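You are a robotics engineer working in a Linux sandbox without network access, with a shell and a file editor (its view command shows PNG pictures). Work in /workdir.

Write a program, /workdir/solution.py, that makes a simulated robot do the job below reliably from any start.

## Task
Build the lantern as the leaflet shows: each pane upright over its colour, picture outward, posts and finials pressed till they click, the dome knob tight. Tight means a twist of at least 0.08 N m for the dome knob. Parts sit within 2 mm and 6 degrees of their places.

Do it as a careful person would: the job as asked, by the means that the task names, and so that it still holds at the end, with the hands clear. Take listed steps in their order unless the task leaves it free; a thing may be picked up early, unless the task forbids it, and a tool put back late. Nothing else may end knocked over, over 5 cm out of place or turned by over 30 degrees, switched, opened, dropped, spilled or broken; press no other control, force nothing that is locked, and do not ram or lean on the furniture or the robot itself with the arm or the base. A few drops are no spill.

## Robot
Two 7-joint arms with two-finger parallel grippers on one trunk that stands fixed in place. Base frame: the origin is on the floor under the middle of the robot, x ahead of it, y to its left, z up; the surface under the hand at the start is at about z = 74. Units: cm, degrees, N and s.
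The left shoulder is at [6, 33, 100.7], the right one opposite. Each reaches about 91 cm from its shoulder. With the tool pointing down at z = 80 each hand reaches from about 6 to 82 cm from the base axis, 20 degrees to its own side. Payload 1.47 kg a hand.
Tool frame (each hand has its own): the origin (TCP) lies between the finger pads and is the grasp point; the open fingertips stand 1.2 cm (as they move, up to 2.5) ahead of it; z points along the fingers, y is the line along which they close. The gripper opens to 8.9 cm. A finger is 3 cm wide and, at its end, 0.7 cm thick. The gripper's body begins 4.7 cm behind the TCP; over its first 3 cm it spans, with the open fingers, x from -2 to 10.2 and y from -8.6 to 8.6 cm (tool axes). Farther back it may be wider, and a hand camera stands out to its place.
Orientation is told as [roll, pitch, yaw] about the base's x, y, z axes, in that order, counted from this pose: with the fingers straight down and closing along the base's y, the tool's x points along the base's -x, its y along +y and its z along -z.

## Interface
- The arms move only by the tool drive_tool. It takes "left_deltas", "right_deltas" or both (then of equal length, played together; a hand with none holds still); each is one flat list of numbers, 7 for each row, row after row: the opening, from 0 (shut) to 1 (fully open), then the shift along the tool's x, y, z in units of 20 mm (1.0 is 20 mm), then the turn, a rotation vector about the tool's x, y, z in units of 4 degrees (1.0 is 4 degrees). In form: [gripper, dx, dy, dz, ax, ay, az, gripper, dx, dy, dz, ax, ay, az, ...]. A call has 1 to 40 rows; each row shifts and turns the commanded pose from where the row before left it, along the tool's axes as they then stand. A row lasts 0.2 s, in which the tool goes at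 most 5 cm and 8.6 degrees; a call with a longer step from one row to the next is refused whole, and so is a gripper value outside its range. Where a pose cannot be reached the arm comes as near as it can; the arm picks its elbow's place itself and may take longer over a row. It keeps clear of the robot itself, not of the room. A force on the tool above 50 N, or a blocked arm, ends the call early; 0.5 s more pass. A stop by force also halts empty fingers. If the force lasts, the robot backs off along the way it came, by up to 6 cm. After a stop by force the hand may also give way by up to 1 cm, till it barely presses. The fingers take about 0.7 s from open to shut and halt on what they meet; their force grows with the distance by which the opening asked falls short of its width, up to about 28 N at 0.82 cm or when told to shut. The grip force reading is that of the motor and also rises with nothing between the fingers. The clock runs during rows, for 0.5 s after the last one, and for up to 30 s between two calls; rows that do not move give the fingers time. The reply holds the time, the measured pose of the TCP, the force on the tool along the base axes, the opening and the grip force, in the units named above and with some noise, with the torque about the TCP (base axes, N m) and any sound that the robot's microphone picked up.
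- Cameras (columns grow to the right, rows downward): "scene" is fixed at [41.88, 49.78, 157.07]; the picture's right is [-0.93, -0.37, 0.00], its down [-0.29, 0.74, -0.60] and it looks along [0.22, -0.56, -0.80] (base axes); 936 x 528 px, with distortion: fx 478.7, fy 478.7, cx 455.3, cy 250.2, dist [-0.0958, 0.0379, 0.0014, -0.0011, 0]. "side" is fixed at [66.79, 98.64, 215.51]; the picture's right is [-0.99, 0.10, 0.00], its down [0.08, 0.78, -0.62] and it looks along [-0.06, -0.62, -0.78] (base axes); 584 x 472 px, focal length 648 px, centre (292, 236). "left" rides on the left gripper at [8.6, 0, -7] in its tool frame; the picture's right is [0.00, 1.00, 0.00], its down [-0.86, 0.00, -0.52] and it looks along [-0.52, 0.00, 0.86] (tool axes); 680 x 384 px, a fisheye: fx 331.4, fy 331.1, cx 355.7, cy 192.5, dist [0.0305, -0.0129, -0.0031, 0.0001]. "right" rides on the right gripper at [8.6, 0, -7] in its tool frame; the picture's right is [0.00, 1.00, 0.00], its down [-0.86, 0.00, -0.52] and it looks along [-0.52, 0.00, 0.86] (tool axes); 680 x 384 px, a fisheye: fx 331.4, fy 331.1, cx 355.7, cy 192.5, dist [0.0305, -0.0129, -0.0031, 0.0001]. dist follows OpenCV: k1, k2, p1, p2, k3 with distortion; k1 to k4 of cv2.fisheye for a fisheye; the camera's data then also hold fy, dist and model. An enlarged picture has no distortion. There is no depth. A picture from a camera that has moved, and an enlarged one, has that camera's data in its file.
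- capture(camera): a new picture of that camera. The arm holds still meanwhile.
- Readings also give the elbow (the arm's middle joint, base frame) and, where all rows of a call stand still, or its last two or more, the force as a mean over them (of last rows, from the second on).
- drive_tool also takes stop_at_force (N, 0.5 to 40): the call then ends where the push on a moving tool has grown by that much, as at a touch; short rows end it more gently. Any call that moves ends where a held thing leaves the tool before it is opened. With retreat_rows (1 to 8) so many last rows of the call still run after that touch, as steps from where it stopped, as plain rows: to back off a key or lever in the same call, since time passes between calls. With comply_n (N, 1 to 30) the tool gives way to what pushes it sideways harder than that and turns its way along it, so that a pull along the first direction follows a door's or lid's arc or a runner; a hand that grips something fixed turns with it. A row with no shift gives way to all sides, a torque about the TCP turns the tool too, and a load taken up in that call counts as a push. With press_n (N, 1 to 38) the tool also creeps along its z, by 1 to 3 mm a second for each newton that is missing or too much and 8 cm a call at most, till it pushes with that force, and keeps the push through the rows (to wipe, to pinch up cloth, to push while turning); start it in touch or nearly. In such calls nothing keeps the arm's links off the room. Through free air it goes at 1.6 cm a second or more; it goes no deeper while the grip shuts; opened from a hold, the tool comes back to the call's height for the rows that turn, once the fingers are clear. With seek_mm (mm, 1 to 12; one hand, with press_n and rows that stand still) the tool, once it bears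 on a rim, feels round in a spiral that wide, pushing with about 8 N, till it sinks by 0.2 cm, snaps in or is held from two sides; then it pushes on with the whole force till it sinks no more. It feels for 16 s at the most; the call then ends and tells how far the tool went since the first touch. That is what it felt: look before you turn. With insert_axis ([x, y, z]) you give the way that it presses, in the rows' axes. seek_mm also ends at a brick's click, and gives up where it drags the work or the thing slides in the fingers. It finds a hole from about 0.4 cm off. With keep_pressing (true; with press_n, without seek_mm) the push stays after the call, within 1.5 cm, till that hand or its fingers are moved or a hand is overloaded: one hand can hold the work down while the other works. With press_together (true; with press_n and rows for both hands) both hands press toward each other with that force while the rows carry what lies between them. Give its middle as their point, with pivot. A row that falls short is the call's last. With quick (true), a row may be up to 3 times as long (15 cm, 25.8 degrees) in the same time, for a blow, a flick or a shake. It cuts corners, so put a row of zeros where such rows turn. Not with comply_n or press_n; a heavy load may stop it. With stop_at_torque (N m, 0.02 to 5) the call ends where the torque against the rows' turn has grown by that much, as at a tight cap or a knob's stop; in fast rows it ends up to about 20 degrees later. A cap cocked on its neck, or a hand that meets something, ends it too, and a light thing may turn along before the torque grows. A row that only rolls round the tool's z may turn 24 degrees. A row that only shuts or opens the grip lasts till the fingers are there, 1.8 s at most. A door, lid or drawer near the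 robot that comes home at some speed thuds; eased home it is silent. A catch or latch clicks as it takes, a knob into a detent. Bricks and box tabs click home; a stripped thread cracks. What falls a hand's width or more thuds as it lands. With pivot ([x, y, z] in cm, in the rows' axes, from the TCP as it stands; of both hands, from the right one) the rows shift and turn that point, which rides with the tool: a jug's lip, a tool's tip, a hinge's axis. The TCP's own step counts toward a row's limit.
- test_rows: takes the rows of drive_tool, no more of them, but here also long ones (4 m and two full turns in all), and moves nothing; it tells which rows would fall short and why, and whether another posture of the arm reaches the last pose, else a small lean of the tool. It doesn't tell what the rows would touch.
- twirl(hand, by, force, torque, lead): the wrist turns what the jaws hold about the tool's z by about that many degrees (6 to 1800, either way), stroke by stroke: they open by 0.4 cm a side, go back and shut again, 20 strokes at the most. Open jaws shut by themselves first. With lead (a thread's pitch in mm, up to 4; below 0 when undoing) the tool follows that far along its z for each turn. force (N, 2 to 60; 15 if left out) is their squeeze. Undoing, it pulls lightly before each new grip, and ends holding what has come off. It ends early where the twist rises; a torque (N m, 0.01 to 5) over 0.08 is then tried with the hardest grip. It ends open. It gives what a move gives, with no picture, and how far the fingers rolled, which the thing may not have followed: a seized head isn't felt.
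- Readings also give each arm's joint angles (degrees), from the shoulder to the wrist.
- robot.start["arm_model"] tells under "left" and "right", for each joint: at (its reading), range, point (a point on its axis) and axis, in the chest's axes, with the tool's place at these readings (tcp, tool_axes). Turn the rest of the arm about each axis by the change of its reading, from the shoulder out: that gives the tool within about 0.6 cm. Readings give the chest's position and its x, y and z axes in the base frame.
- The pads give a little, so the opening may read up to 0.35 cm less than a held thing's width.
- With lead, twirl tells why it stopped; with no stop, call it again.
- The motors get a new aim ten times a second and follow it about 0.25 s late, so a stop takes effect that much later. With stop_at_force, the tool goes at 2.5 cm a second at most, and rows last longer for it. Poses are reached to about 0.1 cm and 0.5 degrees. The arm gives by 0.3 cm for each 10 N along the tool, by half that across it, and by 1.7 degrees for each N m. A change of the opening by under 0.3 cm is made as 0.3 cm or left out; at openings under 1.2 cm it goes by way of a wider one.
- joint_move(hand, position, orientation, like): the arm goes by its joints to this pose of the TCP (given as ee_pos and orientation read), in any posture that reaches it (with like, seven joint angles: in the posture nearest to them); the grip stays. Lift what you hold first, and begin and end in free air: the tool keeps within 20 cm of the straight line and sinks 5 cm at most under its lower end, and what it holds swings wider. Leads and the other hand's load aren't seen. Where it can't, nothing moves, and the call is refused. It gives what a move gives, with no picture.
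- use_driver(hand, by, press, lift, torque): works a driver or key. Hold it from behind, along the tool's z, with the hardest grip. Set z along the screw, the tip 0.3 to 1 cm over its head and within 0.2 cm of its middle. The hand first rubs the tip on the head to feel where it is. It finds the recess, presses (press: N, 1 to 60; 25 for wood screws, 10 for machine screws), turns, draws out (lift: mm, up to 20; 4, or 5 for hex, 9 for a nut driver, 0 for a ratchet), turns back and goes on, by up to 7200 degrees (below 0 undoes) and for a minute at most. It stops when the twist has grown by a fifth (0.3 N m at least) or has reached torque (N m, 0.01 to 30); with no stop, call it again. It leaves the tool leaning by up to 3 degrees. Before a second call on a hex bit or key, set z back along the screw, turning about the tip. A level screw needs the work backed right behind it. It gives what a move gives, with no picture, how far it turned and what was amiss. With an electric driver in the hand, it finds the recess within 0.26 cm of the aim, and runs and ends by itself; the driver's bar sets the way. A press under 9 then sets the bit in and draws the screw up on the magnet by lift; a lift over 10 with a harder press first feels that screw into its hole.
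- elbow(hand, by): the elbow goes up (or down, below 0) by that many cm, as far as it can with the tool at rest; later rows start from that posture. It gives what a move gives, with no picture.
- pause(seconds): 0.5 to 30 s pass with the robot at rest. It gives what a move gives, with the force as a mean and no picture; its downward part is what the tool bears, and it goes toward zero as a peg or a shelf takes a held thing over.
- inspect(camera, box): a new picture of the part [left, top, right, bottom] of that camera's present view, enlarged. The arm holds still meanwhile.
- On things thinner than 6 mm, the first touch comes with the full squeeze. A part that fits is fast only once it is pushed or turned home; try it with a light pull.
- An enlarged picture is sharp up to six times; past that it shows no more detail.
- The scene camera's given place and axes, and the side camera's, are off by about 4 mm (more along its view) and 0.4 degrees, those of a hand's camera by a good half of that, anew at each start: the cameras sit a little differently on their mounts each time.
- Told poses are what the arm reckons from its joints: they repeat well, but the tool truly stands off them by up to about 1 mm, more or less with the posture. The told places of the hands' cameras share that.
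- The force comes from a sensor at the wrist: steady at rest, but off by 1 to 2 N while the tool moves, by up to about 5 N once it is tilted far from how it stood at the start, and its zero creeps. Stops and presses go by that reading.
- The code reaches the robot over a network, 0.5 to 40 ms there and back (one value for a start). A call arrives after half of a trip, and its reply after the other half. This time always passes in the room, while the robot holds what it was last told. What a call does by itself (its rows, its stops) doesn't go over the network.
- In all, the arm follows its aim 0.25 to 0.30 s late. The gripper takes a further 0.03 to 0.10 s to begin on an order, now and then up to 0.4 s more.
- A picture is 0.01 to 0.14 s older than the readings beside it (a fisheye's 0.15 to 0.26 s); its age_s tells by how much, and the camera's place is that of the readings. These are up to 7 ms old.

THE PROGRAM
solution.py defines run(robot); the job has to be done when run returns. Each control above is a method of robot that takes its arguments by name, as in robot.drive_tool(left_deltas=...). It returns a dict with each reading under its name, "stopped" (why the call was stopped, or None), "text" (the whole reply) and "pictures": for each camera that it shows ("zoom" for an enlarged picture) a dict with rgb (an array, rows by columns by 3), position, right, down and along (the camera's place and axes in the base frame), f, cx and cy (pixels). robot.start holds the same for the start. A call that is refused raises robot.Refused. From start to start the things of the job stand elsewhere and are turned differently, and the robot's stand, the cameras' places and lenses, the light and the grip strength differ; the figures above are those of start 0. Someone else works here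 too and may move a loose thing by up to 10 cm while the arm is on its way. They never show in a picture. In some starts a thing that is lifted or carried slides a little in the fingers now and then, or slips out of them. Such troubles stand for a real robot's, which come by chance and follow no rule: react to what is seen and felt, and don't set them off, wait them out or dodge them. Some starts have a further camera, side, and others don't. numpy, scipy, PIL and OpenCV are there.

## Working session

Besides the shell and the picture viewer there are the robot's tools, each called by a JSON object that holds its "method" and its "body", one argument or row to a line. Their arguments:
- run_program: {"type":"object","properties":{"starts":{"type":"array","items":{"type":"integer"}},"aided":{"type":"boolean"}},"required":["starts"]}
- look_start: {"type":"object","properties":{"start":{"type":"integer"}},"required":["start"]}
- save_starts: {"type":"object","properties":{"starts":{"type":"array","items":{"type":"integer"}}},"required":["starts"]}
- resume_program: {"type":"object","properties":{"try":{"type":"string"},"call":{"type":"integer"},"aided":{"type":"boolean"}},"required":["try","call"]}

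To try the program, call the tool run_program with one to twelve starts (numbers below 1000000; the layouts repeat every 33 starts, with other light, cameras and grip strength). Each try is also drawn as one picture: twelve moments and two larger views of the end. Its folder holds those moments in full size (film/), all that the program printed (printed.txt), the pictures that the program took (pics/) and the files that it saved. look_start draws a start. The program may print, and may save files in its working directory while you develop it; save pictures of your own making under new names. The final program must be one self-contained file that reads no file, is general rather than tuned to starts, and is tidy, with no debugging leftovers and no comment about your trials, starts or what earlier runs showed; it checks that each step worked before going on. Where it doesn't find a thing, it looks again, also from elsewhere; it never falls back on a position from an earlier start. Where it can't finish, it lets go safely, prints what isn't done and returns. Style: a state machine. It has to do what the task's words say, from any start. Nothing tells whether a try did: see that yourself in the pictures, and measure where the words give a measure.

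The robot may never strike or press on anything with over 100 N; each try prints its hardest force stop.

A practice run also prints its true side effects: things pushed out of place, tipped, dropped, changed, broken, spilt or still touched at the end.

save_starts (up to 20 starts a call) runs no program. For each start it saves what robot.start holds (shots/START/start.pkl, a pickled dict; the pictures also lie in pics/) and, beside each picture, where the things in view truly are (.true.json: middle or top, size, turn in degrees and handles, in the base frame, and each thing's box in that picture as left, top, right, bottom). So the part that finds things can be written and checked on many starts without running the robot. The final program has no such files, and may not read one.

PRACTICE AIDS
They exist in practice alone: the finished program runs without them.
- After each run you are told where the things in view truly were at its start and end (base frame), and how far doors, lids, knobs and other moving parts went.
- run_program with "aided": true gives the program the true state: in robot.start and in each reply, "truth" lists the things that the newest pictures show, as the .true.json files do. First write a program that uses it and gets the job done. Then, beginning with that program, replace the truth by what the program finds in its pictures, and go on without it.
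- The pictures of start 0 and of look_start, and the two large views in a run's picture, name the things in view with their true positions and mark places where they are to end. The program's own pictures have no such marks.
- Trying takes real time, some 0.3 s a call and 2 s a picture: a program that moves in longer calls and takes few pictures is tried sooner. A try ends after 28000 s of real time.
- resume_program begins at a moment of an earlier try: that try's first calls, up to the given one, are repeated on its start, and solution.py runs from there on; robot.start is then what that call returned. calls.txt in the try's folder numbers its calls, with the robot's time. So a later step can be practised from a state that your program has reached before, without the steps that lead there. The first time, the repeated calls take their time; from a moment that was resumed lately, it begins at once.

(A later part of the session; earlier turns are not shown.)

{"method": "run_program", "body": {
  "starts": [600,601,602,603,604,605,606,607,608,609,610,611]
}}

```text
start 600: the program ran to its end; ended at 1107 s after 612 calls; force stops 0; side effects: none; picture: runs/033_start600/film.png
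truly, at the start (base frame, cm): battery tea light middle [51.7, 5.0, 76.6], turned -178.0 degrees; blue pane middle [68.8, 17.3, 80.3], turned -90.0 degrees; green pane middle [52.8, 17.3, 80.3], turned -90.0 degrees; yellow pane middle [68.8, 27.7, 80.3], turned -90.0 degrees; red pane middle [52.8, 27.7, 80.3], turned -90.0 degrees; lantern roof middle [62.0, -25.2, 77.6], turned -90.0 degrees; grooved post middle [74.0, -12.7, 80.8], turned -90.0 degrees; grooved post middle [74.0, -17.9, 80.8], turned -90.0 degrees; grooved post middle [74.0, -23.1, 80.8], turned -90.0 degrees; grooved post middle [74.0, -28.3, 80.8], turned -90.0 degrees; corner finial middle [73.1, -4.1, 75.7], turned -24.0 degrees; corner finial middle [73.6, 0.7, 75.7], turned 20.0 degrees; corner finial middle [47.8, -1.2, 75.7], turned 66.0 degrees; corner finial middle [46.6, -22.3, 75.7], turned 75.0 degrees; dome knob middle [55.0, -15.6, 76.2], turned -121.0 degrees; front pane rack middle [53.0, 22.5, 75.9], turned -90.0 degrees
truly, at the end (base frame, cm): battery tea light middle [64.0, 1.1, 77.6], turned -90.0 degrees; blue pane middle [68.8, 17.3, 80.3], turned -90.0 degrees; green pane middle [52.8, 17.3, 80.3], turned -90.0 degrees; yellow pane middle [68.8, 27.7, 80.3], turned -90.0 degrees; red pane middle [52.8, 27.7, 80.3], turned -90.0 degrees; lantern roof middle [62.0, -25.2, 77.6], turned -90.0 degrees; grooved post middle [68.7, 5.7, 81.3], turned 180.0 degrees; grooved post middle [59.3, 5.7, 81.3], turned 91.0 degrees; grooved post middle [59.3, -3.7, 81.3], turned -89.0 degrees; grooved post middle [68.7, -3.7, 81.3], turned 180.0 degrees; corner finial middle [50.4, 0.5, 75.7], turned -24.0 degrees; corner finial middle [50.6, -6.8, 75.7], turned 20.0 degrees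; corner finial middle [50.4, 5.5, 76.2], turned -120.0 degrees; corner finial middle [46.6, -22.3, 75.7], turned 75.0 degrees; dome knob middle [55.0, -15.6, 76.2], turned -121.0 degrees; lantern base middle [64.0, 1.0, 75.8], turned -90.0 degrees
join: the post slipped out of the fingers
join: the post slipped out of the fingers
join: the post slipped out of the fingers
join: the post slipped out of the fingers
[612 calls, 94 views, 1592s real, t=1107]

start 601: the program ran to its end; ended at 1348 s after 837 calls; force stops 0; side effects: none; picture: runs/033_start601/film.png
truly, at the start (base frame, cm): battery tea light middle [47.9, 6.2, 76.6], turned 19.0 degrees; blue pane middle [68.8, 22.3, 80.3], turned -90.0 degrees; green pane middle [52.8, 22.3, 80.3], turned -90.0 degrees; yellow pane middle [68.8, 32.7, 80.3], turned -90.0 degrees; red pane middle [52.8, 32.7, 80.3], turned -90.0 degrees; lantern roof middle [62.0, -20.2, 77.6], turned -90.0 degrees; grooved post middle [74.0, -7.7, 80.8], turned -90.0 degrees; grooved post middle [74.0, -12.9, 80.8], turned -90.0 degrees; grooved post middle [74.0, -18.1, 80.8], turned -90.0 degrees; grooved post middle [74.0, -23.3, 80.8], turned -90.0 degrees; corner finial middle [49.0, -1.2, 75.7], turned 69.0 degrees; corner finial middle [66.9, -2.9, 75.7], turned -20.0 degrees; corner finial middle [42.3, -22.0, 74.7], turned 94.0 degrees; corner finial middle [49.6, -27.6, 75.7], turned 101.0 degrees; dome knob middle [51.6, -11.3, 76.2], turned 125.0 degrees; front pane rack middle [53.0, 27.5, 75.9], turned -90.0 degrees
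truly, at the end (base frame, cm): battery tea light middle [63.8, 6.0, 77.6], turned -137.0 degrees; blue pane middle [68.5, 6.1, 81.7], turned 91.0 degrees; green pane middle [63.9, 10.8, 81.7], turned -180.0 degrees; yellow pane middle [63.8, 1.4, 81.7], turned 0.0 degrees; red pane middle [59.1, 6.0, 81.7], turned -89.0 degrees; lantern roof middle [62.0, -20.2, 77.6], turned -90.0 degrees; grooved post middle [68.5, 10.8, 81.3], turned 1.0 degrees; grooved post middle [68.6, 1.4, 81.3], turned -179.0 degrees; grooved post middle [59.1, 10.7, 81.3], turned -179.0 degrees; grooved post middle [59.2, 1.3, 81.3], turned 1.0 degrees; corner finial middle [49.0, -1.2, 75.7], turned 69.0 degrees; corner finial middle [50.2, 10.7, 76.2], turned -166.0 degrees; corner finial middle [58.9, -9.1, 75.7], turned 75.0 degrees; corner finial middle [49.6, -27.6, 75.7], turned 101.0 degrees; dome knob middle [51.6, -11.3, 76.2], turned 125.0 degrees; lantern base middle [63.8, 6.1, 75.8], turned -90.0 degrees
join: the pane slipped out of the fingers
join: the pane slipped out of the fingers
[837 calls, 109 views, 2250s real, t=1348]

start 602: the program ran to its end; ended at 1058 s after 607 calls; force stops 0; side effects: none; picture: runs/033_start602/film.png
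truly, at the start (base frame, cm): battery tea light middle [37.7, 3.0, 76.6], turned 6.0 degrees; blue pane middle [53.8, 12.3, 80.3], turned -90.0 degrees; green pane middle [37.8, 12.3, 80.3], turned -90.0 degrees; yellow pane middle [53.8, 22.7, 80.3], turned -90.0 degrees; red pane middle [37.8, 22.7, 80.3], turned -90.0 degrees; lantern roof middle [42.2, -34.8, 77.6], turned -102.0 degrees; grooved post middle [59.0, -17.7, 80.8], turned -90.0 degrees; grooved post middle [59.0, -22.9, 80.8], turned -90.0 degrees; grooved post middle [59.0, -28.1, 80.8], turned -90.0 degrees; grooved post middle [59.0, -33.3, 80.8], turned -90.0 degrees; corner finial middle [28.0, -22.3, 74.9], turned -172.0 degrees; corner finial middle [32.3, -15.1, 75.7], turned 58.0 degrees; corner finial middle [32.4, -6.4, 75.7], turned 9.0 degrees; corner finial middle [52.9, -15.3, 75.7], turned 55.0 degrees; dome knob middle [42.2, -19.1, 76.2], turned -113.0 degrees; front pane rack middle [38.0, 17.5, 75.9], turned -90.0 degrees
truly, at the end (base frame, cm): battery tea light middle [49.0, -3.9, 77.6], turned 127.0 degrees; blue pane middle [53.8, 12.3, 80.3], turned -90.0 degrees; green pane middle [37.8, 12.3, 80.3], turned -90.0 degrees; yellow pane middle [53.8, 22.7, 80.3], turned -90.0 degrees; red pane middle [37.8, 22.7, 80.3], turned -90.0 degrees; lantern roof middle [42.2, -34.8, 77.6], turned -102.0 degrees; grooved post middle [53.7, 0.7, 81.3], turned 0.0 degrees; grooved post middle [53.7, -8.7, 81.3], turned -91.0 degrees; grooved post middle [44.3, 0.7, 81.3], turned 0.0 degrees; grooved post middle [44.3, -8.7, 81.3], turned 180.0 degrees; corner finial middle [33.4, -26.1, 76.2], turned -161.0 degrees; corner finial middle [32.3, -15.1, 75.7], turned 58.0 degrees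; corner finial middle [32.4, -6.4, 75.7], turned 9.0 degrees; corner finial middle [35.1, -1.3, 75.7], turned 56.0 degrees; dome knob middle [42.2, -19.1, 76.2], turned -113.0 degrees; lantern base middle [49.0, -4.0, 75.8], turned -90.0 degrees
join: the post slipped out of the fingers
join: the post slipped out of the fingers
join: the post slipped out of the fingers
[607 calls, 87 views, 1561s real, t=1058]

start 603: the program ran to its end; ended at 612 s after 284 calls; force stops 0; side effects: none; picture: runs/033_start603/film.png
truly, at the start (base frame, cm): battery tea light middle [47.5, 1.2, 76.6], turned 81.0 degrees; blue pane middle [63.8, 17.3, 80.3], turned -90.0 degrees; green pane middle [47.8, 17.3, 80.3], turned -90.0 degrees; yellow pane middle [63.8, 27.7, 80.3], turned -90.0 degrees; red pane middle [47.8, 27.7, 80.3], turned -90.0 degrees; lantern roof middle [57.0, -25.2, 77.6], turned -90.0 degrees; grooved post middle [69.0, -12.7, 80.8], turned -90.0 degrees; grooved post middle [69.0, -17.9, 80.8], turned -90.0 degrees; grooved post middle [69.0, -23.1, 80.8], turned -90.0 degrees; grooved post middle [69.0, -28.3, 80.8], turned -90.0 degrees; corner finial middle [42.9, -3.1, 75.7], turned 60.0 degrees; corner finial middle [41.6, -10.5, 75.7], turned 28.0 degrees; corner finial middle [44.4, -31.2, 75.7], turned -61.0 degrees; corner finial middle [61.7, -15.7, 75.7], turned -47.0 degrees; dome knob middle [50.1, -16.2, 76.2], turned -124.0 degrees; front pane rack middle [48.0, 22.5, 75.9], turned -90.0 degrees
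truly, at the end (base frame, cm): battery tea light middle [58.9, 1.1, 77.6], turned -71.0 degrees; blue pane middle [63.8, 17.3, 80.3], turned -90.0 degrees; green pane middle [47.8, 17.3, 80.3], turned -90.0 degrees; yellow pane middle [63.8, 27.7, 80.3], turned -90.0 degrees; red pane middle [47.8, 27.7, 80.3], turned -90.0 degrees; lantern roof middle [57.0, -25.2, 77.6], turned -90.0 degrees; grooved post middle [59.7, -2.2, 77.5], turned -136.0 degrees; grooved post middle [60.2, -12.3, 75.6], turned 141.0 degrees; grooved post middle [74.0, -10.5, 76.3], turned 0.0 degrees; grooved post middle [68.7, -0.5, 75.6], turned -2.0 degrees; corner finial middle [42.9, -3.1, 75.7], turned 60.0 degrees; corner finial middle [41.6, -10.5, 75.7], turned 28.0 degrees; corner finial middle [44.4, -31.2, 75.7], turned -61.0 degrees; corner finial middle [61.7, -15.7, 75.7], turned -47.0 degrees; dome knob middle [50.1, -16.2, 76.2], turned -124.0 degrees; lantern base middle [59.0, 1.0, 75.8], turned -90.0 degrees
join: the post slipped out of the fingers
survey: the post is not to be seen
join: the post slipped out of the fingers
join: the post slipped out of the fingers
join: the post slipped out of the fingers
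[284 calls, 55 views, 830s real, t=612]

start 604: the program ran to its end; ended at 1924 s after 1062 calls; force stops 0; side effects: none; picture: runs/033_start604/film.png
truly, at the start (base frame, cm): battery tea light middle [62.1, 4.4, 76.6], turned -72.0 degrees; blue pane middle [53.8, 17.3, 80.3], turned -90.0 degrees; green pane middle [37.8, 17.3, 80.3], turned -90.0 degrees; yellow pane middle [53.8, 27.7, 80.3], turned -90.0 degrees; red pane middle [37.8, 27.7, 80.3], turned -90.0 degrees; lantern roof middle [44.9, -23.2, 77.6], turned 61.0 degrees; grooved post middle [59.0, -12.7, 80.8], turned -90.0 degrees; grooved post middle [59.0, -17.9, 80.8], turned -90.0 degrees; grooved post middle [59.0, -23.1, 80.8], turned -90.0 degrees; grooved post middle [59.0, -28.3, 80.8], turned -90.0 degrees; corner finial middle [32.5, 10.0, 75.7], turned -34.0 degrees; corner finial middle [41.3, -8.4, 75.7], turned 44.0 degrees; corner finial middle [53.0, -10.8, 75.7], turned 39.0 degrees; corner finial middle [30.4, -11.4, 75.7], turned -60.0 degrees; dome knob middle [47.2, -10.6, 76.2], turned 134.0 degrees; post rack middle [59.0, -20.5, 75.5], turned -90.0 degrees
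truly, at the end (base frame, cm): battery tea light middle [49.0, 0.8, 77.6], turned 51.0 degrees; blue pane middle [53.8, 1.0, 81.7], turned 91.0 degrees; green pane middle [49.0, 5.6, 81.7], turned -179.0 degrees; yellow pane middle [49.2, -3.8, 81.7], turned 1.0 degrees; red pane middle [44.3, 0.8, 81.7], turned -88.0 degrees; lantern roof middle [49.1, 0.8, 88.8], turned -89.0 degrees; grooved post middle [53.6, 5.7, 81.3], turned -179.0 degrees; grooved post middle [53.8, -3.7, 81.3], turned 1.0 degrees; grooved post middle [44.2, 5.5, 81.3], turned 2.0 degrees; grooved post middle [44.4, -3.9, 81.3], turned -179.0 degrees; corner finial middle [32.5, 10.0, 75.7], turned -34.0 degrees; corner finial middle [33.4, -21.4, 76.2], turned 134.0 degrees; corner finial middle [35.3, 5.9, 76.2], turned -136.0 degrees; corner finial middle [30.4, -11.4, 75.7], turned -60.0 degrees; dome knob middle [33.4, -29.3, 76.7], turned -108.0 degrees; lantern base middle [49.0, 0.9, 75.8], turned -89.0 degrees
join: the pane slipped out of the fingers
join: the pane slipped out of the fingers
join: the pane slipped out of the fingers
choose: the pane is not to be seen or not to be gripped
join: the roof slipped out of the fingers
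[1062 calls, 147 views, 2882s real, t=1924]

start 605: the program ran to its end; ended at 1669 s after 944 calls; force stops 0; side effects: none; picture: runs/033_start605/film.png
truly, at the start (base frame, cm): battery tea light middle [45.7, 0.3, 76.6], turned 8.0 degrees; blue pane middle [63.8, 12.3, 80.3], turned -90.0 degrees; green pane middle [47.8, 12.3, 80.3], turned -90.0 degrees; yellow pane middle [63.8, 22.7, 80.3], turned -90.0 degrees; red pane middle [47.8, 22.7, 80.3], turned -90.0 degrees; lantern roof middle [57.0, -30.2, 77.6], turned -90.0 degrees; grooved post middle [69.0, -17.7, 80.8], turned -90.0 degrees; grooved post middle [69.0, -22.9, 80.8], turned -90.0 degrees; grooved post middle [69.0, -28.1, 80.8], turned -90.0 degrees; grooved post middle [69.0, -33.3, 80.8], turned -90.0 degrees; corner finial middle [75.9, 0.6, 74.9], turned -74.0 degrees; corner finial middle [40.6, -37.3, 75.7], turned 11.0 degrees; corner finial middle [41.7, -15.5, 75.7], turned -3.0 degrees; corner finial middle [46.0, -37.0, 75.7], turned 100.0 degrees; dome knob middle [48.4, -18.8, 76.2], turned 165.0 degrees; front pane rack middle [48.0, 17.5, 75.9], turned -90.0 degrees
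truly, at the end (base frame, cm): battery tea light middle [59.0, -4.0, 77.6], turned 98.0 degrees; blue pane middle [63.6, -4.1, 81.7], turned 90.0 degrees; green pane middle [59.0, 0.6, 81.7], turned 180.0 degrees; yellow pane middle [58.8, -8.7, 81.7], turned 0.0 degrees; red pane middle [54.2, -4.1, 81.7], turned -90.0 degrees; lantern roof middle [57.0, -30.2, 77.6], turned -90.0 degrees; grooved post middle [63.6, 0.6, 81.3], turned 0.0 degrees; grooved post middle [63.6, -8.8, 81.3], turned 0.0 degrees; grooved post middle [54.2, 0.7, 81.3], turned 0.0 degrees; grooved post middle [54.2, -8.7, 81.3], turned 0.0 degrees; corner finial middle [55.9, -19.4, 75.7], turned -138.0 degrees; corner finial middle [40.6, -37.3, 75.7], turned 11.0 degrees; corner finial middle [41.7, -15.5, 75.7], turned -3.0 degrees; corner finial middle [46.0, -37.0, 75.7], turned 100.0 degrees; dome knob middle [48.4, -18.8, 76.2], turned 165.0 degrees; lantern base middle [58.9, -4.1, 75.8], turned -90.0 degrees
join: the pane slipped out of the fingers
survey: the pane is not to be seen
join: the pane slipped out of the fingers
join: the pane slipped out of the fingers
join: the pane slipped out of the fingers
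[944 calls, 146 views, 2658s real, t=1669]

start 606: the program ran to its end; ended at 913 s after 523 calls; force stops 0; side effects: none; picture: runs/033_start606/film.png
truly, at the start (base frame, cm): battery tea light middle [40.5, -11.5, 76.6], turned -81.0 degrees; blue pane middle [63.8, 17.3, 80.3], turned -90.0 degrees; green pane middle [47.8, 17.3, 80.3], turned -90.0 degrees; yellow pane middle [63.8, 27.7, 80.3], turned -90.0 degrees; red pane middle [47.8, 27.7, 80.3], turned -90.0 degrees; lantern roof middle [55.6, -28.9, 77.6], turned 88.0 degrees; grooved post middle [69.0, -12.7, 80.8], turned -90.0 degrees; grooved post middle [69.0, -17.9, 80.8], turned -90.0 degrees; grooved post middle [69.0, -23.1, 80.8], turned -90.0 degrees; grooved post middle [69.0, -28.3, 80.8], turned -90.0 degrees; corner finial middle [64.2, -11.0, 75.7], turned -69.0 degrees; corner finial middle [45.0, -7.6, 75.7], turned 104.0 degrees; corner finial middle [42.6, -27.5, 75.7], turned 95.0 degrees; corner finial middle [40.8, 0.0, 75.7], turned 2.0 degrees; dome knob middle [55.1, -15.1, 76.2], turned 25.0 degrees; front pane rack middle [48.0, 22.5, 75.9], turned -90.0 degrees
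truly, at the end (base frame, cm): battery tea light middle [59.0, 1.0, 77.6], turned 39.0 degrees; blue pane middle [63.8, 17.3, 80.3], turned -90.0 degrees; green pane middle [47.8, 17.3, 80.3], turned -90.0 degrees; yellow pane middle [63.8, 27.7, 80.3], turned -90.0 degrees; red pane middle [47.8, 27.7, 80.3], turned -90.0 degrees; lantern roof middle [55.6, -28.9, 77.6], turned 88.0 degrees; grooved post middle [54.3, -3.7, 81.3], turned 179.0 degrees; grooved post middle [63.7, 5.7, 81.3], turned 180.0 degrees; grooved post middle [63.7, -3.7, 81.3], turned -1.0 degrees; grooved post middle [54.3, 5.7, 81.3], turned 2.0 degrees; corner finial middle [49.8, -14.2, 75.7], turned -128.0 degrees; corner finial middle [45.0, -7.6, 75.7], turned 104.0 degrees; corner finial middle [42.6, -27.5, 75.7], turned 95.0 degrees; corner finial middle [40.8, 0.0, 75.7], turned 2.0 degrees; dome knob middle [59.2, -14.2, 76.7], turned -135.0 degrees; lantern base middle [59.0, 1.0, 75.8], turned -90.0 degrees
join: the post slipped out of the fingers
join: the post slipped out of the fingers
join: the post slipped out of the fingers
[523 calls, 81 views, 1375s real, t=913]

start 607: the program ran to its end; ended at 1839 s after 993 calls; force stops 0; side effects: none; picture: runs/033_start607/film.png
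truly, at the start (base frame, cm): battery tea light middle [47.5, -15.3, 76.6], turned 77.0 degrees; blue pane middle [68.8, 12.3, 80.3], turned -90.0 degrees; green pane middle [52.8, 12.3, 80.3], turned -90.0 degrees; yellow pane middle [68.8, 22.7, 80.3], turned -90.0 degrees; red pane middle [52.8, 22.7, 80.3], turned -90.0 degrees; lantern roof middle [59.5, -35.5, 77.6], turned -88.0 degrees; grooved post middle [74.0, -17.7, 80.8], turned -90.0 degrees; grooved post middle [74.0, -22.9, 80.8], turned -90.0 degrees; grooved post middle [74.0, -28.1, 80.8], turned -90.0 degrees; grooved post middle [74.0, -33.3, 80.8], turned -90.0 degrees; corner finial middle [42.2, -22.6, 74.9], turned -4.0 degrees; corner finial middle [53.6, -1.0, 75.7], turned 79.0 degrees; corner finial middle [49.8, -39.2, 74.9], turned -94.0 degrees; corner finial middle [45.5, -2.8, 75.7], turned 28.0 degrees; dome knob middle [55.2, -19.5, 76.2], turned 109.0 degrees; front pane rack middle [53.0, 17.5, 75.9], turned -90.0 degrees
truly, at the end (base frame, cm): battery tea light middle [64.1, -3.9, 77.6], turned -162.0 degrees; blue pane middle [68.7, -4.0, 81.7], turned 89.0 degrees; green pane middle [64.1, 0.7, 81.7], turned 180.0 degrees; yellow pane middle [65.3, 5.1, 78.9], turned -120.0 degrees; red pane middle [59.3, -3.9, 81.7], turned -91.0 degrees; lantern roof middle [59.5, -35.5, 77.6], turned -88.0 degrees; grooved post middle [68.8, 0.7, 81.3], turned 179.0 degrees; grooved post middle [68.6, -8.7, 81.3], turned -1.0 degrees; grooved post middle [59.4, 0.8, 81.3], turned -1.0 degrees; grooved post middle [59.2, -8.6, 81.3], turned -1.0 degrees; corner finial middle [42.2, -22.6, 74.9], turned -4.0 degrees; corner finial middle [48.3, -26.9, 76.2], turned -122.0 degrees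; corner finial middle [50.3, -6.4, 75.7], turned -109.0 degrees; corner finial middle [45.5, -2.8, 75.7], turned 28.0 degrees; dome knob middle [55.2, -19.5, 76.2], turned 109.0 degrees; lantern base middle [64.0, -3.9, 75.8], turned -91.0 degrees
join: the pane slipped out of the fingers
choose: the pane is not to be seen or not to be gripped
join: the pane slipped out of the fingers
join: the pane slipped out of the fingers
survey: the pane is not to be seen
choose: the pane is not to be seen or not to be gripped
pick: the pane is not where it was
pick: the pane is not where it was
[993 calls, 157 views, 2784s real, t=1839]

start 608: the program ran to its end; ended at 1571 s after 915 calls; force stops 0; side effects: none; picture: runs/033_start608/film.png
truly, at the start (base frame, cm): battery tea light middle [44.2, 6.2, 76.6], turned -163.0 degrees; blue pane middle [58.8, 27.3, 80.3], turned -90.0 degrees; green pane middle [42.8, 27.3, 80.3], turned -90.0 degrees; yellow pane middle [58.8, 37.7, 80.3], turned -90.0 degrees; red pane middle [42.8, 37.7, 80.3], turned -90.0 degrees; lantern roof middle [50.4, -8.6, 77.6], turned -4.0 degrees; grooved post middle [64.0, -2.7, 80.8], turned -90.0 degrees; grooved post middle [64.0, -7.9, 80.8], turned -90.0 degrees; grooved post middle [64.0, -13.1, 80.8], turned -90.0 degrees; grooved post middle [64.0, -18.3, 80.8], turned -90.0 degrees; corner finial middle [37.9, 3.8, 75.7], turned 12.0 degrees; corner finial middle [33.1, 13.4, 74.9], turned 136.0 degrees; corner finial middle [36.9, 16.7, 75.7], turned -35.0 degrees; corner finial middle [34.9, -17.0, 75.7], turned 83.0 degrees; dome knob middle [40.4, -4.7, 76.2], turned 24.0 degrees; front pane rack middle [43.0, 32.5, 75.9], turned -90.0 degrees
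truly, at the end (base frame, cm): battery tea light middle [54.1, 11.0, 77.6], turned 47.0 degrees; blue pane middle [58.8, 10.9, 81.7], turned 89.0 degrees; green pane middle [54.1, 15.7, 81.7], turned 179.0 degrees; yellow pane middle [53.9, 6.3, 81.7], turned -1.0 degrees; red pane middle [49.3, 11.1, 81.7], turned -91.0 degrees; lantern roof middle [50.4, -8.6, 77.6], turned -4.0 degrees; grooved post middle [58.8, 15.6, 81.3], turned 179.0 degrees; grooved post middle [58.7, 6.2, 81.3], turned -1.0 degrees; grooved post middle [49.4, 15.7, 81.3], turned -1.0 degrees; grooved post middle [49.3, 6.3, 81.3], turned -91.0 degrees; corner finial middle [37.9, 3.8, 75.7], turned 12.0 degrees; corner finial middle [40.5, 11.5, 75.7], turned -165.0 degrees; corner finial middle [36.9, 16.7, 75.7], turned -35.0 degrees; corner finial middle [34.9, -17.0, 75.7], turned 83.0 degrees; dome knob middle [40.4, -4.7, 76.2], turned 24.0 degrees; lantern base middle [54.1, 11.0, 75.8], turned -91.0 degrees
join: the post slipped out of the fingers
join: the pane slipped out of the fingers
join: the pane slipped out of the fingers
join: the pane slipped out of the fingers
join: the pane slipped out of the fingers
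[915 calls, 132 views, 2340s real, t=1571]

start 609: the program ran to its end; ended at 1936 s after 1043 calls; force stops 0; side effects: ln yellow pane on the floor; picture: runs/033_start609/film.png
truly, at the start (base frame, cm): battery tea light middle [47.8, 0.2, 76.6], turned -64.0 degrees; blue pane middle [68.8, 12.3, 80.3], turned -90.0 degrees; green pane middle [52.8, 12.3, 80.3], turned -90.0 degrees; yellow pane middle [68.8, 22.7, 80.3], turned -90.0 degrees; red pane middle [52.8, 22.7, 80.3], turned -90.0 degrees; lantern roof middle [62.0, -30.2, 77.6], turned -90.0 degrees; grooved post middle [74.0, -17.7, 80.8], turned -90.0 degrees; grooved post middle [74.0, -22.9, 80.8], turned -90.0 degrees; grooved post middle [74.0, -28.1, 80.8], turned -90.0 degrees; grooved post middle [74.0, -33.3, 80.8], turned -90.0 degrees; corner finial middle [75.5, -6.0, 75.7], turned -30.0 degrees; corner finial middle [54.9, -10.4, 75.7], turned 98.0 degrees; corner finial middle [47.4, -30.4, 75.7], turned 105.0 degrees; corner finial middle [49.9, -9.9, 75.7], turned -21.0 degrees; dome knob middle [58.6, -20.1, 76.2], turned -82.0 degrees; front pane rack middle [53.0, 17.5, 75.9], turned -90.0 degrees
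truly, at the end (base frame, cm): battery tea light middle [64.1, -4.0, 77.6], turned 147.0 degrees; blue pane middle [68.7, -4.0, 81.7], turned 90.0 degrees; green pane middle [64.1, 0.8, 81.7], turned 180.0 degrees; yellow pane middle [24.1, -27.5, 0.1], turned 162.0 degrees; red pane middle [59.3, -3.9, 81.7], turned -90.0 degrees; lantern roof middle [62.0, -30.2, 77.6], turned -90.0 degrees; grooved post middle [68.8, 0.7, 81.3], turned 179.0 degrees; grooved post middle [68.7, -8.7, 81.3], turned 0.0 degrees; grooved post middle [59.4, 0.7, 81.3], turned 0.0 degrees; grooved post middle [59.3, -8.7, 81.3], turned 0.0 degrees; corner finial middle [52.6, -12.8, 75.7], turned -90.0 degrees; corner finial middle [53.6, -7.7, 75.7], turned -76.0 degrees; corner finial middle [47.4, -30.4, 75.7], turned 105.0 degrees; corner finial middle [50.6, 3.0, 76.2], turned -89.0 degrees; dome knob middle [58.6, -20.1, 76.2], turned -82.0 degrees; back pane rack middle [68.9, 17.5, 75.9], turned -90.0 degrees
join: the pane slipped out of the fingers
join: the pane slipped out of the fingers
join: the pane slipped out of the fingers
join: the pane slipped out of the fingers
choose: the pane is not to be seen or not to be gripped
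pick: the pane is not where it was
pick: the fingers did not close well on the pane
choose: the pane is not to be seen or not to be gripped
pick: the pane is not where it was
[1043 calls, 157 views, 2834s real, t=1936]

start 610: the program ran to its end; ended at 1894 s after 1072 calls; force stops 0; side effects: none; picture: runs/033_start610/film.png
truly, at the start (base frame, cm): battery tea light middle [64.3, 10.3, 76.6], turned 87.0 degrees; blue pane middle [58.8, 22.3, 80.3], turned -90.0 degrees; green pane middle [42.8, 22.3, 80.3], turned -90.0 degrees; yellow pane middle [58.8, 32.7, 80.3], turned -90.0 degrees; red pane middle [42.8, 32.7, 80.3], turned -90.0 degrees; lantern roof middle [51.0, -22.0, 77.6], turned 155.0 degrees; grooved post middle [64.0, -7.7, 80.8], turned -90.0 degrees; grooved post middle [64.0, -12.9, 80.8], turned -90.0 degrees; grooved post middle [64.0, -18.1, 80.8], turned -90.0 degrees; grooved post middle [64.0, -23.3, 80.8], turned -90.0 degrees; corner finial middle [70.0, 0.9, 74.9], turned 24.0 degrees; corner finial middle [43.2, 5.6, 75.7], turned 101.0 degrees; corner finial middle [42.2, -3.5, 75.7], turned 90.0 degrees; corner finial middle [36.8, -24.2, 75.7], turned -24.0 degrees; dome knob middle [46.7, -9.1, 76.2], turned -94.0 degrees; front pane rack middle [43.0, 27.5, 75.9], turned -90.0 degrees
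truly, at the end (base frame, cm): battery tea light middle [54.0, 5.9, 77.6], turned -154.0 degrees; blue pane middle [58.7, 5.8, 81.7], turned 89.0 degrees; green pane middle [54.0, 10.6, 81.7], turned 179.0 degrees; yellow pane middle [53.9, 6.1, 79.9], turned 4.0 degrees; red pane middle [49.2, 6.0, 81.7], turned -91.0 degrees; lantern roof middle [51.0, -22.0, 77.6], turned 155.0 degrees; grooved post middle [58.7, 10.5, 81.3], turned -1.0 degrees; grooved post middle [58.6, 1.1, 81.3], turned -1.0 degrees; grooved post middle [49.3, 10.7, 81.3], turned 0.0 degrees; grooved post middle [49.2, 1.3, 81.3], turned 180.0 degrees; corner finial middle [40.2, 3.5, 75.7], turned -96.0 degrees; corner finial middle [42.2, -16.1, 76.2], turned 133.0 degrees; corner finial middle [42.2, -3.5, 75.7], turned 90.0 degrees; corner finial middle [36.8, -24.2, 75.7], turned -24.0 degrees; dome knob middle [46.7, -9.1, 76.2], turned -94.0 degrees; lantern base middle [54.0, 5.9, 75.8], turned -91.0 degrees
join: the pane slipped out of the fingers
join: the pane slipped out of the fingers
choose: the pane is not to be seen or not to be gripped
join: the pane slipped out of the fingers
survey: the pane is not to be seen
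choose: the pane is not where it was
choose: the pane is not where it was
choose: the pane is not where it was
[1072 calls, 137 views, 2829s real, t=1894]

start 611: the program ran to its end; ended at 1399 s after 859 calls; force stops 0; side effects: none; picture: runs/033_start611/film.png
truly, at the start (base frame, cm): battery tea light middle [49.5, -20.8, 76.6], turned -141.0 degrees; blue pane middle [68.8, 7.3, 80.3], turned -90.0 degrees; green pane middle [52.8, 7.3, 80.3], turned -90.0 degrees; yellow pane middle [68.8, 17.7, 80.3], turned -90.0 degrees; red pane middle [52.8, 17.7, 80.3], turned -90.0 degrees; lantern roof middle [59.5, -39.4, 77.6], turned -96.0 degrees; grooved post middle [74.0, -22.7, 80.8], turned -90.0 degrees; grooved post middle [74.0, -27.9, 80.8], turned -90.0 degrees; grooved post middle [74.0, -33.1, 80.8], turned -90.0 degrees; grooved post middle [74.0, -38.3, 80.8], turned -90.0 degrees; corner finial middle [49.9, -5.3, 75.7], turned 81.0 degrees; corner finial middle [49.8, -14.9, 75.7], turned 23.0 degrees; corner finial middle [49.0, -27.5, 75.7], turned -18.0 degrees; corner finial middle [46.0, -8.1, 75.7], turned -33.0 degrees; dome knob middle [60.0, -23.4, 76.2], turned 175.0 degrees; front pane rack middle [53.0, 12.5, 75.9], turned -90.0 degrees
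truly, at the end (base frame, cm): battery tea light middle [64.0, -8.9, 77.6], turned -24.0 degrees; blue pane middle [68.7, -8.9, 81.7], turned 90.0 degrees; green pane middle [64.1, -4.3, 81.7], turned -180.0 degrees; yellow pane middle [64.0, -13.7, 81.7], turned 0.0 degrees; red pane middle [59.3, -8.9, 81.7], turned -90.0 degrees; lantern roof middle [64.0, -9.0, 88.8], turned 90.0 degrees; grooved post middle [68.7, -4.3, 81.3], turned 180.0 degrees; grooved post middle [68.7, -13.7, 81.3], turned 179.0 degrees; grooved post middle [59.3, -13.7, 81.3], turned -180.0 degrees; grooved post middle [59.3, -4.3, 81.3], turned -90.0 degrees; corner finial middle [48.4, -34.5, 76.2], turned -122.0 degrees; corner finial middle [49.8, -14.9, 75.7], turned 23.0 degrees; corner finial middle [49.0, -27.5, 75.7], turned -18.0 degrees; corner finial middle [46.0, -8.1, 75.7], turned -33.0 degrees; dome knob middle [48.3, -39.4, 76.7], turned -135.0 degrees; lantern base middle [64.0, -9.0, 75.8], turned -90.0 degrees
join: the post slipped out of the fingers
join: the post slipped out of the fingers
join: the roof slipped out of the fingers
[859 calls, 120 views, 2178s real, t=1399]
```

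```bash
cd /workdir; cat /tmp/l.sh; for s in 600 601 602 604 605 606 608 611; do echo "== $s"; grep -E "DROP|JOB|TROUBLE" runs/033_start$s/keep/log.txt | grep -v "slipped" | awk '/DROP/{p=1} p' | cut -c1-120 | head -14; done
```

```text
#!/bin/bash
# l.sh START k before after : log around the k-th TROUBLE
L=$(ls -d /workdir/runs/*_start$1 | tail -1)/keep/log.txt
n=$(grep -n "TROUBLE" $L | sed -n ${2}p | cut -d: -f1); a=$((n-$3)); [ $a -lt 1 ] && a=1
sed -n "$a,$((n+$4))p" $L | grep -vE "${5:-  follow | x7 }" | cut -c1-${6:-200}
== 600
 206  385.6 DROP post row 39/41 [ 4.7  4.7 11.4]
 278  520.4 DROP post row 7/17 [  6.9 -11.3  12.1]
 326  620.9 DROP post row 30/42 [ 6.1 -8.2 12.3]
 375  723.1 DROP post row 13/16 [ 4.8 -4.6 12.2]
== 601
 538  812.3 DROP pane row 32/37 [-5.8 -0.1 23.3]
 660 1042.2 DROP pane row 11/17 [-11.5   2.7  18.7]
== 602
 231  419.1 DROP post row 9/17 [ 6.4 -9.  12.3]
 305  572.9 DROP post row 5/16 [  7.8 -15.9  12.3]
== 604
 550  896.5 DROP pane row 27/31 [ 4.7  0.1 20.5]
 662 1120.5 DROP pane row 12/17 [-8.1  1.3 19.6]
 727 1264.2 DROP pane row 34/43 [ 0.8 -0.3 20.4]
 881 1590.8 !! TROUBLE the pane is not to be seen or not to be gripped
 985 1786.5 DROP roof row 17/24 [-0.8 -4.2 16.6]
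== 605
 397  626.8 DROP pane row 15/20 [-0.8  5.5 20.4]
 438  704.0 !! TROUBLE the pane is not to be seen
 477  814.7 DROP pane row 10/37 [-8.8 13.  24.4]
 719 1254.9 DROP pane row 14/17 [-4.7  0.1 20.5]
 841 1485.1 DROP pane row 13/49 [-9.4 19.8 24.5]
== 606
 180  352.2 DROP post row 11/41 [ 9.2 -7.9 12.4]
 229  455.6 DROP post row 38/42 [ 4.6  4.7 12.2]
 393  717.8 DROP post row 19/20 [-4.7  4.8 11.4]
== 608
 499  823.0 DROP pane row 15/20 [-0.8  5.6 20.4]
 618 1043.0 DROP pane row 9/32 [ 4.7 12.4 20.5]
 745 1261.7 DROP pane row 12/17 [-19.8  14.9  12.6]
 830 1406.0 DROP pane row 35/44 [ 0.7 -0.4 20.6]
== 611
 222  395.0 DROP post row 12/17 [ 5.1 -5.7 12.3]
 332  584.2 DROP post row 12/17 [-6.6  1.  11.4]
 775 1252.0 DROP roof row 17/20 [ 0.   0.  16.5]
```

```bash
cd /workdir; sed -n 150,175p runs/033_start600/keep/log.txt | cut -c1-170; for s in 600 601 602 603 604 605 606 607 608 609 610 611; do echo -n "$s: "; grep -oE "(-> |== )?(OFFER|PUSH|offer|push)" runs/033_start$s/keep/log.txt | sort | uniq -c | tr '\n' ' '; echo; done
```

```text
 169  312.2    plan moving finial True 7s
 169  312.2 PICK [455s] finial left SET_DOWN [50.3 -5.6 75.6] cost 2.6 lean 105 w 1.8
 170  320.5    follow left 31 rows top 113 [73.2  1.9 83.5] [  6.  62.  31.  54. -18.  59. -42.]
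 171  320.5    view 31 left f=627
 171  320.5    fit finial x1 support 0.95 [ 0.08 -0.11 -0.  ] [ 0.1  0.  -0.3]
 171  320.5    fit finial x1 support 0.95 [ 0.08 -0.11 -0.  ] [ 0.2  0.1 -0.3]
 176  329.7    grip 0.00 -> 1.72 [-0.1 -0.1  0. ]
 177  331.2 SET_DOWN [476s]
 179  335.6    follow left 15 rows top 84 [50.8 -7.3 82.2] [  7.  33.  36. 108. -19.  32. -20.]
 179  335.6    fly left True 6s [50.8 -7.3 82.2] lean 15 cam -71 [  7.  33.  36. 108. -19.  32. -20.] slack 17.4
 183  341.3    feel 3.70 left 0.03 z 78.59 force [-0.   0.   0.1] aside [-0.04 -0.02] calls 4
 191  350.4    feel 1.32 left 0.43 z 77.70 force [-0.4  0.6  2.5] aside [ 0.03 -0.02] calls 8
 193  353.0    grip 2.72 -> 2.72 [0.2 0.  0.1]
 194  355.4 CHOOSE [511s]
 196  363.0    follow left 31 rows top 113 [ 43.9  32.  113.3] [-40. -30.  18. 121.  35.  84.  98.]
 196  363.0    fly left True 7s [ 43.9  32.  113.3] lean 26 cam 123 [-40. -30.  18. 121.  35.  84.  98.] slack 22.9
 197  363.0    plan joining post True 8s
 197  363.0 PICK [519s] post right JOIN [68.7  5.7 76.7] cost 2.4 lean 20 w 1.6
 198  368.0    follow right 15 rows top 113 [ 74.1 -15.   91.1] [ 17.  52. -18.  52.  34.  77.  87.]
 199  368.0    view 32 right f=755
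 199  368.0    fit post x1 support 0.92 [-0.04  0.01  0.  ] [ 0.   0.2 -1.7]
 199  368.0    fit post x1 support 0.92 [-0.05  0.    0.01] [ 0.1  0.3 -1.7]
 202  374.3    grip 0.00 -> 1.59 [-0.2 -0.   0.1]
 203  376.0 JOIN [534s]
 206  385.6 DROP post row 39/41 [ 4.7  4.7 11.4]
 207  386.9 !! TROUBLE the post slipped out of the fingers
600: 
601:       4 OFFER       2 offer 
602:       2 PUSH       1 offer       1 push 
603: 
604:       2 OFFER       6 PUSH       2 offer       3 push 
605:       9 OFFER       6 offer 
606: 
607:       7 OFFER       2 PUSH       8 offer       1 push 
608:       4 OFFER       2 offer 
609:       4 OFFER       2 offer 
610:       2 OFFER       1 offer 
611: 
```

```bash
cd /workdir; for s in 601 602 604 605 607 608 609 610; do echo "== $s"; grep -E "DROP|PICK |PUSH |TROUBLE|OFFER \[" runs/033_start$s/keep/log.txt | grep -v "slipped" | awk '/DROP/{p=1} p' | sed -E 's/\[[0-9]+s\] //; s/ +/ /g' | cut -c1-100 ; done
```

```text
== 601
 538 812.3 DROP pane row 32/37 [-5.8 -0.1 23.3]
 581 904.4 PICK pane right OFFER [45. 4.9 83.2] cost 9.4 lean 115 w 8.5
 593 932.2 OFFER [1565s]
 599 943.6 PICK pane left JOIN [68.7 6.1 76.7] cost 1.7 lean 10 w 0.3
 649 1018.5 PICK pane left JOIN [59.3 6. 76.8] cost 0.0 lean 0 w 0.3
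 660 1042.2 DROP pane row 11/17 [-11.5 2.7 18.7]
 695 1104.3 PICK pane left JOIN [64. 1.3 76.6] cost 0.0 lean 0 w 0.3
 751 1218.7 PICK pane right OFFER [45. 4.9 83.2] cost 3.8 lean 115 w 8.5
 760 1238.7 OFFER [2035s]
 765 1242.8 PICK pane left JOIN [59.2 6. 76.7] cost 0.0 lean 0 w 0.3
== 602
 231 419.1 DROP post row 9/17 [ 6.4 -9. 12.3]
 284 521.9 PUSH post right PUSH [ 42.9 -12.5 75.5] cost 2.0 lean 90 w 0.0
 296 556.1 PICK post right JOIN [53.7 -8.7 76.7] cost 0.0 lean 0 w 1.6
 305 572.9 DROP post row 5/16 [ 7.8 -15.9 12.3]
 364 674.9 PICK post left JOIN [53.7 -8.7 76.7] cost 4.4 lean 50 w 1.6
 436 784.1 PICK post right JOIN [44.3 0.7 76.8] cost 0.0 lean 0 w 1.6
 489 857.9 PICK post right JOIN [44.4 -8.7 76.8] cost 0.0 lean 0 w 1.6
 547 970.7 PICK post left JOIN [44.4 -8.7 76.7] cost 3.5 lean 70 w 1.6
== 604
 550 896.5 DROP pane row 27/31 [ 4.7 0.1 20.5]
 599 1012.7 PICK pane right JOIN [53.7 1. 76.6] cost 3.1 lean 20 w 0.3
 654 1104.0 PICK pane left JOIN [44.3 1. 76.7] cost 0.0 lean 0 w 0.3
 662 1120.5 DROP pane row 12/17 [-8.1 1.3 19.6]
 703 1198.3 PUSH pane left PUSH [34.1 4.6 75.8] cost 3.8 lean 90 w 0.0
 718 1236.6 PICK pane left JOIN [49.1 -3.7 76.7] cost 0.0 lean 0 w 0.3
 727 1264.2 DROP pane row 34/43 [ 0.8 -0.3 20.4]
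 776 1377.8 PUSH pane left PUSH [34.1 4.7 75.9] cost 3.8 lean 90 w 0.0
 798 1425.5 PUSH pane left PUSH [39.3 -7.4 75.9] cost 3.8 lean 83 w 0.0
 822 1485.9 PICK pane right OFFER [45. 4.9 92.2] cost 4.5 lean 115 w 8.5
 828 1511.0 OFFER [2274s]
 833 1519.2 PICK pane left JOIN [44.4 0.9 76.7] cost 0.0 lean 0 w 0.3
 881 1590.8 !! TROUBLE the pane is not to be seen or not to be gripped
 919 1681.1 PICK pane right JOIN [49.1 -3.7 76.6] cost 3.1 lean 20 w 0.3
 976 1766.6 PICK roof right JOIN [49. 0.9 85.9] cost 0.0 lean 0 w 3.4
 985 1786.5 DROP roof row 17/24 [-0.8 -4.2 16.6]
1027 1872.0 PICK roof right JOIN [49.1 0.8 85.8] cost 0.0 lean 0 w 3.4
== 605
 397 626.8 DROP pane row 15/20 [-0.8 5.5 20.4]
 438 704.0 !! TROUBLE the pane is not to be seen
 469 777.8 PICK pane left JOIN [63.5 -4. 76.6] cost 1.2 lean 10 w 0.3
 477 814.7 DROP pane row 10/37 [-8.8 13. 24.4]
 528 929.1 PICK pane right OFFER [45. -7. 82.8] cost 3.1 lean 100 w 0.3
 534 945.4 OFFER [1533s]
 539 951.1 PICK pane left JOIN [58.8 0.7 76.6] cost 1.9 lean 10 w 0.3
 599 1049.6 PICK pane left SET_DOWN [50.2 -5.3 75.4] cost 4.5 lean 90 w 8.5
 629 1103.0 PICK pane left OFFER [45. -4.9 83.3] cost 3.9 lean 90 w 8.5
 641 1132.3 OFFER [1854s]
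 646 1137.9 OFFER [1874s]
 651 1146.5 PICK pane right JOIN [63.6 -4.2 76.6] cost 0.0 lean 0 w 0.3
 711 1238.3 PICK pane left JOIN [54.1 -4. 76.7] cost 0.0 lean 0 w 0.3
 719 1254.9 DROP pane row 14/17 [-4.7 0.1 20.5]
 760 1333.8 PICK pane left OFFER [45. -7. 82.8] cost 3.1 lean 80 w 0.3
 766 1360.9 OFFER [2212s]
 771 1368.6 PICK pane right JOIN [54.1 -4. 76.7] cost 2.4 lean 10 w 0.3
 833 1468.1 PICK pane left JOIN [58.7 -8.6 76.7] cost 1.2 lean 10 w 0.3
 841 1485.1 DROP pane row 13/49 [-9.4 19.8 24.5]
 882 1561.4 PICK pane left OFFER [45. -7. 86.8] cost 3.0 lean 90 w 8.5
 891 1587.7 OFFER [2510s]
 896 1595.3 PICK pane right JOIN [58.9 -8.8 76.6] cost 0.0 lean 0 w 0.3
== 607
 489 780.5 DROP pane row 6/17 [-6.4 12.3 20.5]
 530 862.1 !! TROUBLE the pane is not to be seen or not to be gripped
 567 938.8 PUSH pane left PUSH [65.6 7.6 74.9] cost 0.6 lean 78 w 0.0
 585 981.5 PICK pane left SET_DOWN [ 45.9 -18.2 74.9] cost 4.9 lean 90 w 8.5
 628 1078.5 PICK pane left OFFER [45. -7. 82.8] cost 3.9 lean 90 w 8.5
 642 1101.5 OFFER [1761s]
 647 1108.8 OFFER [1781s]
 652 1116.8 PICK pane right JOIN [68.7 -4. 76.7] cost 2.9 lean 20 w 0.3
 710 1207.8 PICK pane left JOIN [59.3 -3.9 76.8] cost 0.0 lean 0 w 0.3
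 721 1228.6 DROP pane row 14/16 [-4.6 0. 20.3]
 768 1329.2 PICK pane left OFFER [45. 0. 86.8] cost 3.1 lean 100 w 0.3
 777 1357.4 OFFER [2154s]
 782 1363.5 PICK pane right JOIN [59.3 -3.9 76.7] cost 0.0 lean 0 w 0.3
 840 1458.4 PICK pane left JOIN [63.9 -8.6 76.8] cost 2.4 lean 20 w 0.3
 848 1476.6 DROP pane row 19/49 [-9.6 14. 24.8]
 883 1541.1 !! TROUBLE the pane is not to be seen
 913 1616.5 !! TROUBLE the pane is not to be seen or not to be gripped
 950 1718.6 PICK pane left OFFER [38. -7. 86.8] cost 8.8 lean 115 w 8.5
 952 1731.6 !! TROUBLE the pane is not where it was
 991 1832.0 PICK pane right OFFER [ 45. -10.8 84.6] cost 2.0 lean 80 w 0.3
 993 1838.8 !! TROUBLE the pane is not where it was
== 608
 499 823.0 DROP pane row 15/20 [-0.8 5.6 20.4]
 541 907.8 PICK pane right OFFER [45. -7. 86.8] cost 2.0 lean 100 w 0.3
 549 926.9 OFFER [1400s]
 554 933.1 PICK pane left JOIN [54.1 15.7 76.7] cost 0.0 lean 0 w 0.3
 609 1020.5 PICK pane left JOIN [58.8 11. 76.8] cost 0.0 lean 0 w 0.3
 618 1043.0 DROP pane row 9/32 [ 4.7 12.4 20.5]
 667 1134.6 PICK pane left OFFER [45. -4.9 87.2] cost 4.9 lean 90 w 8.5
 681 1164.8 OFFER [1739s]
 686 1171.2 PICK pane right JOIN [58.8 10.9 76.7] cost 1.2 lean 10 w 0.3
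 737 1246.8 PICK pane left JOIN [49.4 11. 76.8] cost 0.0 lean 0 w 0.3
 745 1261.7 DROP pane row 12/17 [-19.8 14.9 12.6]
 780 1322.2 PICK pane left JOIN [49.4 11.1 76.7] cost 0.0 lean 0 w 0.3
 822 1385.2 PICK pane left JOIN [54. 6.4 76.8] cost 0.0 lean 0 w 0.3
 830 1406.0 DROP pane row 35/44 [ 0.7 -0.4 20.6]
 871 1498.0 PICK pane left JOIN [54. 6.3 76.6] cost 3.1 lean 0 w 0.3
== 609
 420 697.6 DROP pane row 14/20 [-1.8 6.5 20.4]
 461 767.5 PICK pane left SET_DOWN [53. 13.3 75.5] cost 0.0 lean 0 w 0.3
 577 937.5 PICK pane right JOIN [68.8 -4. 76.6] cost 2.4 lean 20 w 0.3
 585 956.4 DROP pane row 16/17 [ 4.7 -0. 20.5]
 635 1083.6 PICK pane right OFFER [45. 4.9 87.1] cost 2.0 lean 120 w 0.3
 642 1100.1 OFFER [1742s]
 647 1107.0 PICK pane left JOIN [64.1 0.7 76.6] cost 0.0 lean 0 w 0.3
 700 1191.7 PICK pane left JOIN [59.3 -4. 76.6] cost 0.0 lean 0 w 0.3
 709 1213.3 DROP pane row 8/17 [-18.5 7.5 16. ]
 750 1282.3 PICK pane left JOIN [64. -8.7 76.6] cost 2.4 lean 20 w 0.3
 758 1311.9 DROP pane row 37/49 [-13.3 -1.3 24.5]
 797 1405.8 PICK pane left OFFER [45. -7. 86.7] cost 3.9 lean 90 w 8.5
 810 1436.4 OFFER [2207s]
 815 1441.2 PICK pane right JOIN [59.4 -4. 76.6] cost 0.0 lean 0 w 0.3
 872 1529.1 !! TROUBLE the pane is not to be seen or not to be gripped
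 909 1617.9 PICK pane left JOIN [64. -8.7 76.6] cost 2.4 lean 20 w 0.3
 911 1627.1 !! TROUBLE the pane is not where it was
 954 1718.5 PICK pane left JOIN [64.1 -8.7 76.6] cost 3.6 lean 20 w 0.3
 962 1740.2 !! TROUBLE the fingers did not close well on the pane
 998 1803.8 !! TROUBLE the pane is not to be seen or not to be gripped
1041 1919.4 PICK pane left SET_DOWN [52.8 16.9 75.6] cost 0.0 lean 0 w 0.3
1043 1935.6 !! TROUBLE the pane is not where it was
== 610
 523 840.3 DROP pane row 16/19 [ 0.2 4.7 20.5]
 564 941.9 PICK pane left JOIN [53.8 10.7 76.7] cost 3.1 lean 40 w 0.3
 681 1110.9 PICK pane left JOIN [58.7 5.8 76.7] cost 0.0 lean 0 w 0.3
 742 1202.6 PICK pane left JOIN [49.3 5.9 76.9] cost 0.0 lean 0 w 0.3
 753 1226.8 DROP pane row 14/17 [-4.6 -0. 20.5]
 802 1328.3 PICK pane right OFFER [45. -7. 91.7] cost 3.8 lean 115 w 8.5
 811 1348.9 OFFER [2159s]
 815 1357.1 !! TROUBLE the pane is not to be seen or not to be gripped
 864 1421.4 PICK pane left JOIN [49.3 6. 76.6] cost 0.0 lean 0 w 0.3
 912 1495.7 PICK pane left JOIN [53.9 1.2 76.9] cost 0.0 lean 0 w 0.3
 922 1520.1 DROP pane row 40/44 [-0.1 -4.6 20.7]
 957 1589.8 !! TROUBLE the pane is not to be seen
 993 1692.6 !! TROUBLE the pane is not where it was
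1029 1786.3 !! TROUBLE the pane is not where it was
1072 1894.1 !! TROUBLE the pane is not where it was
```

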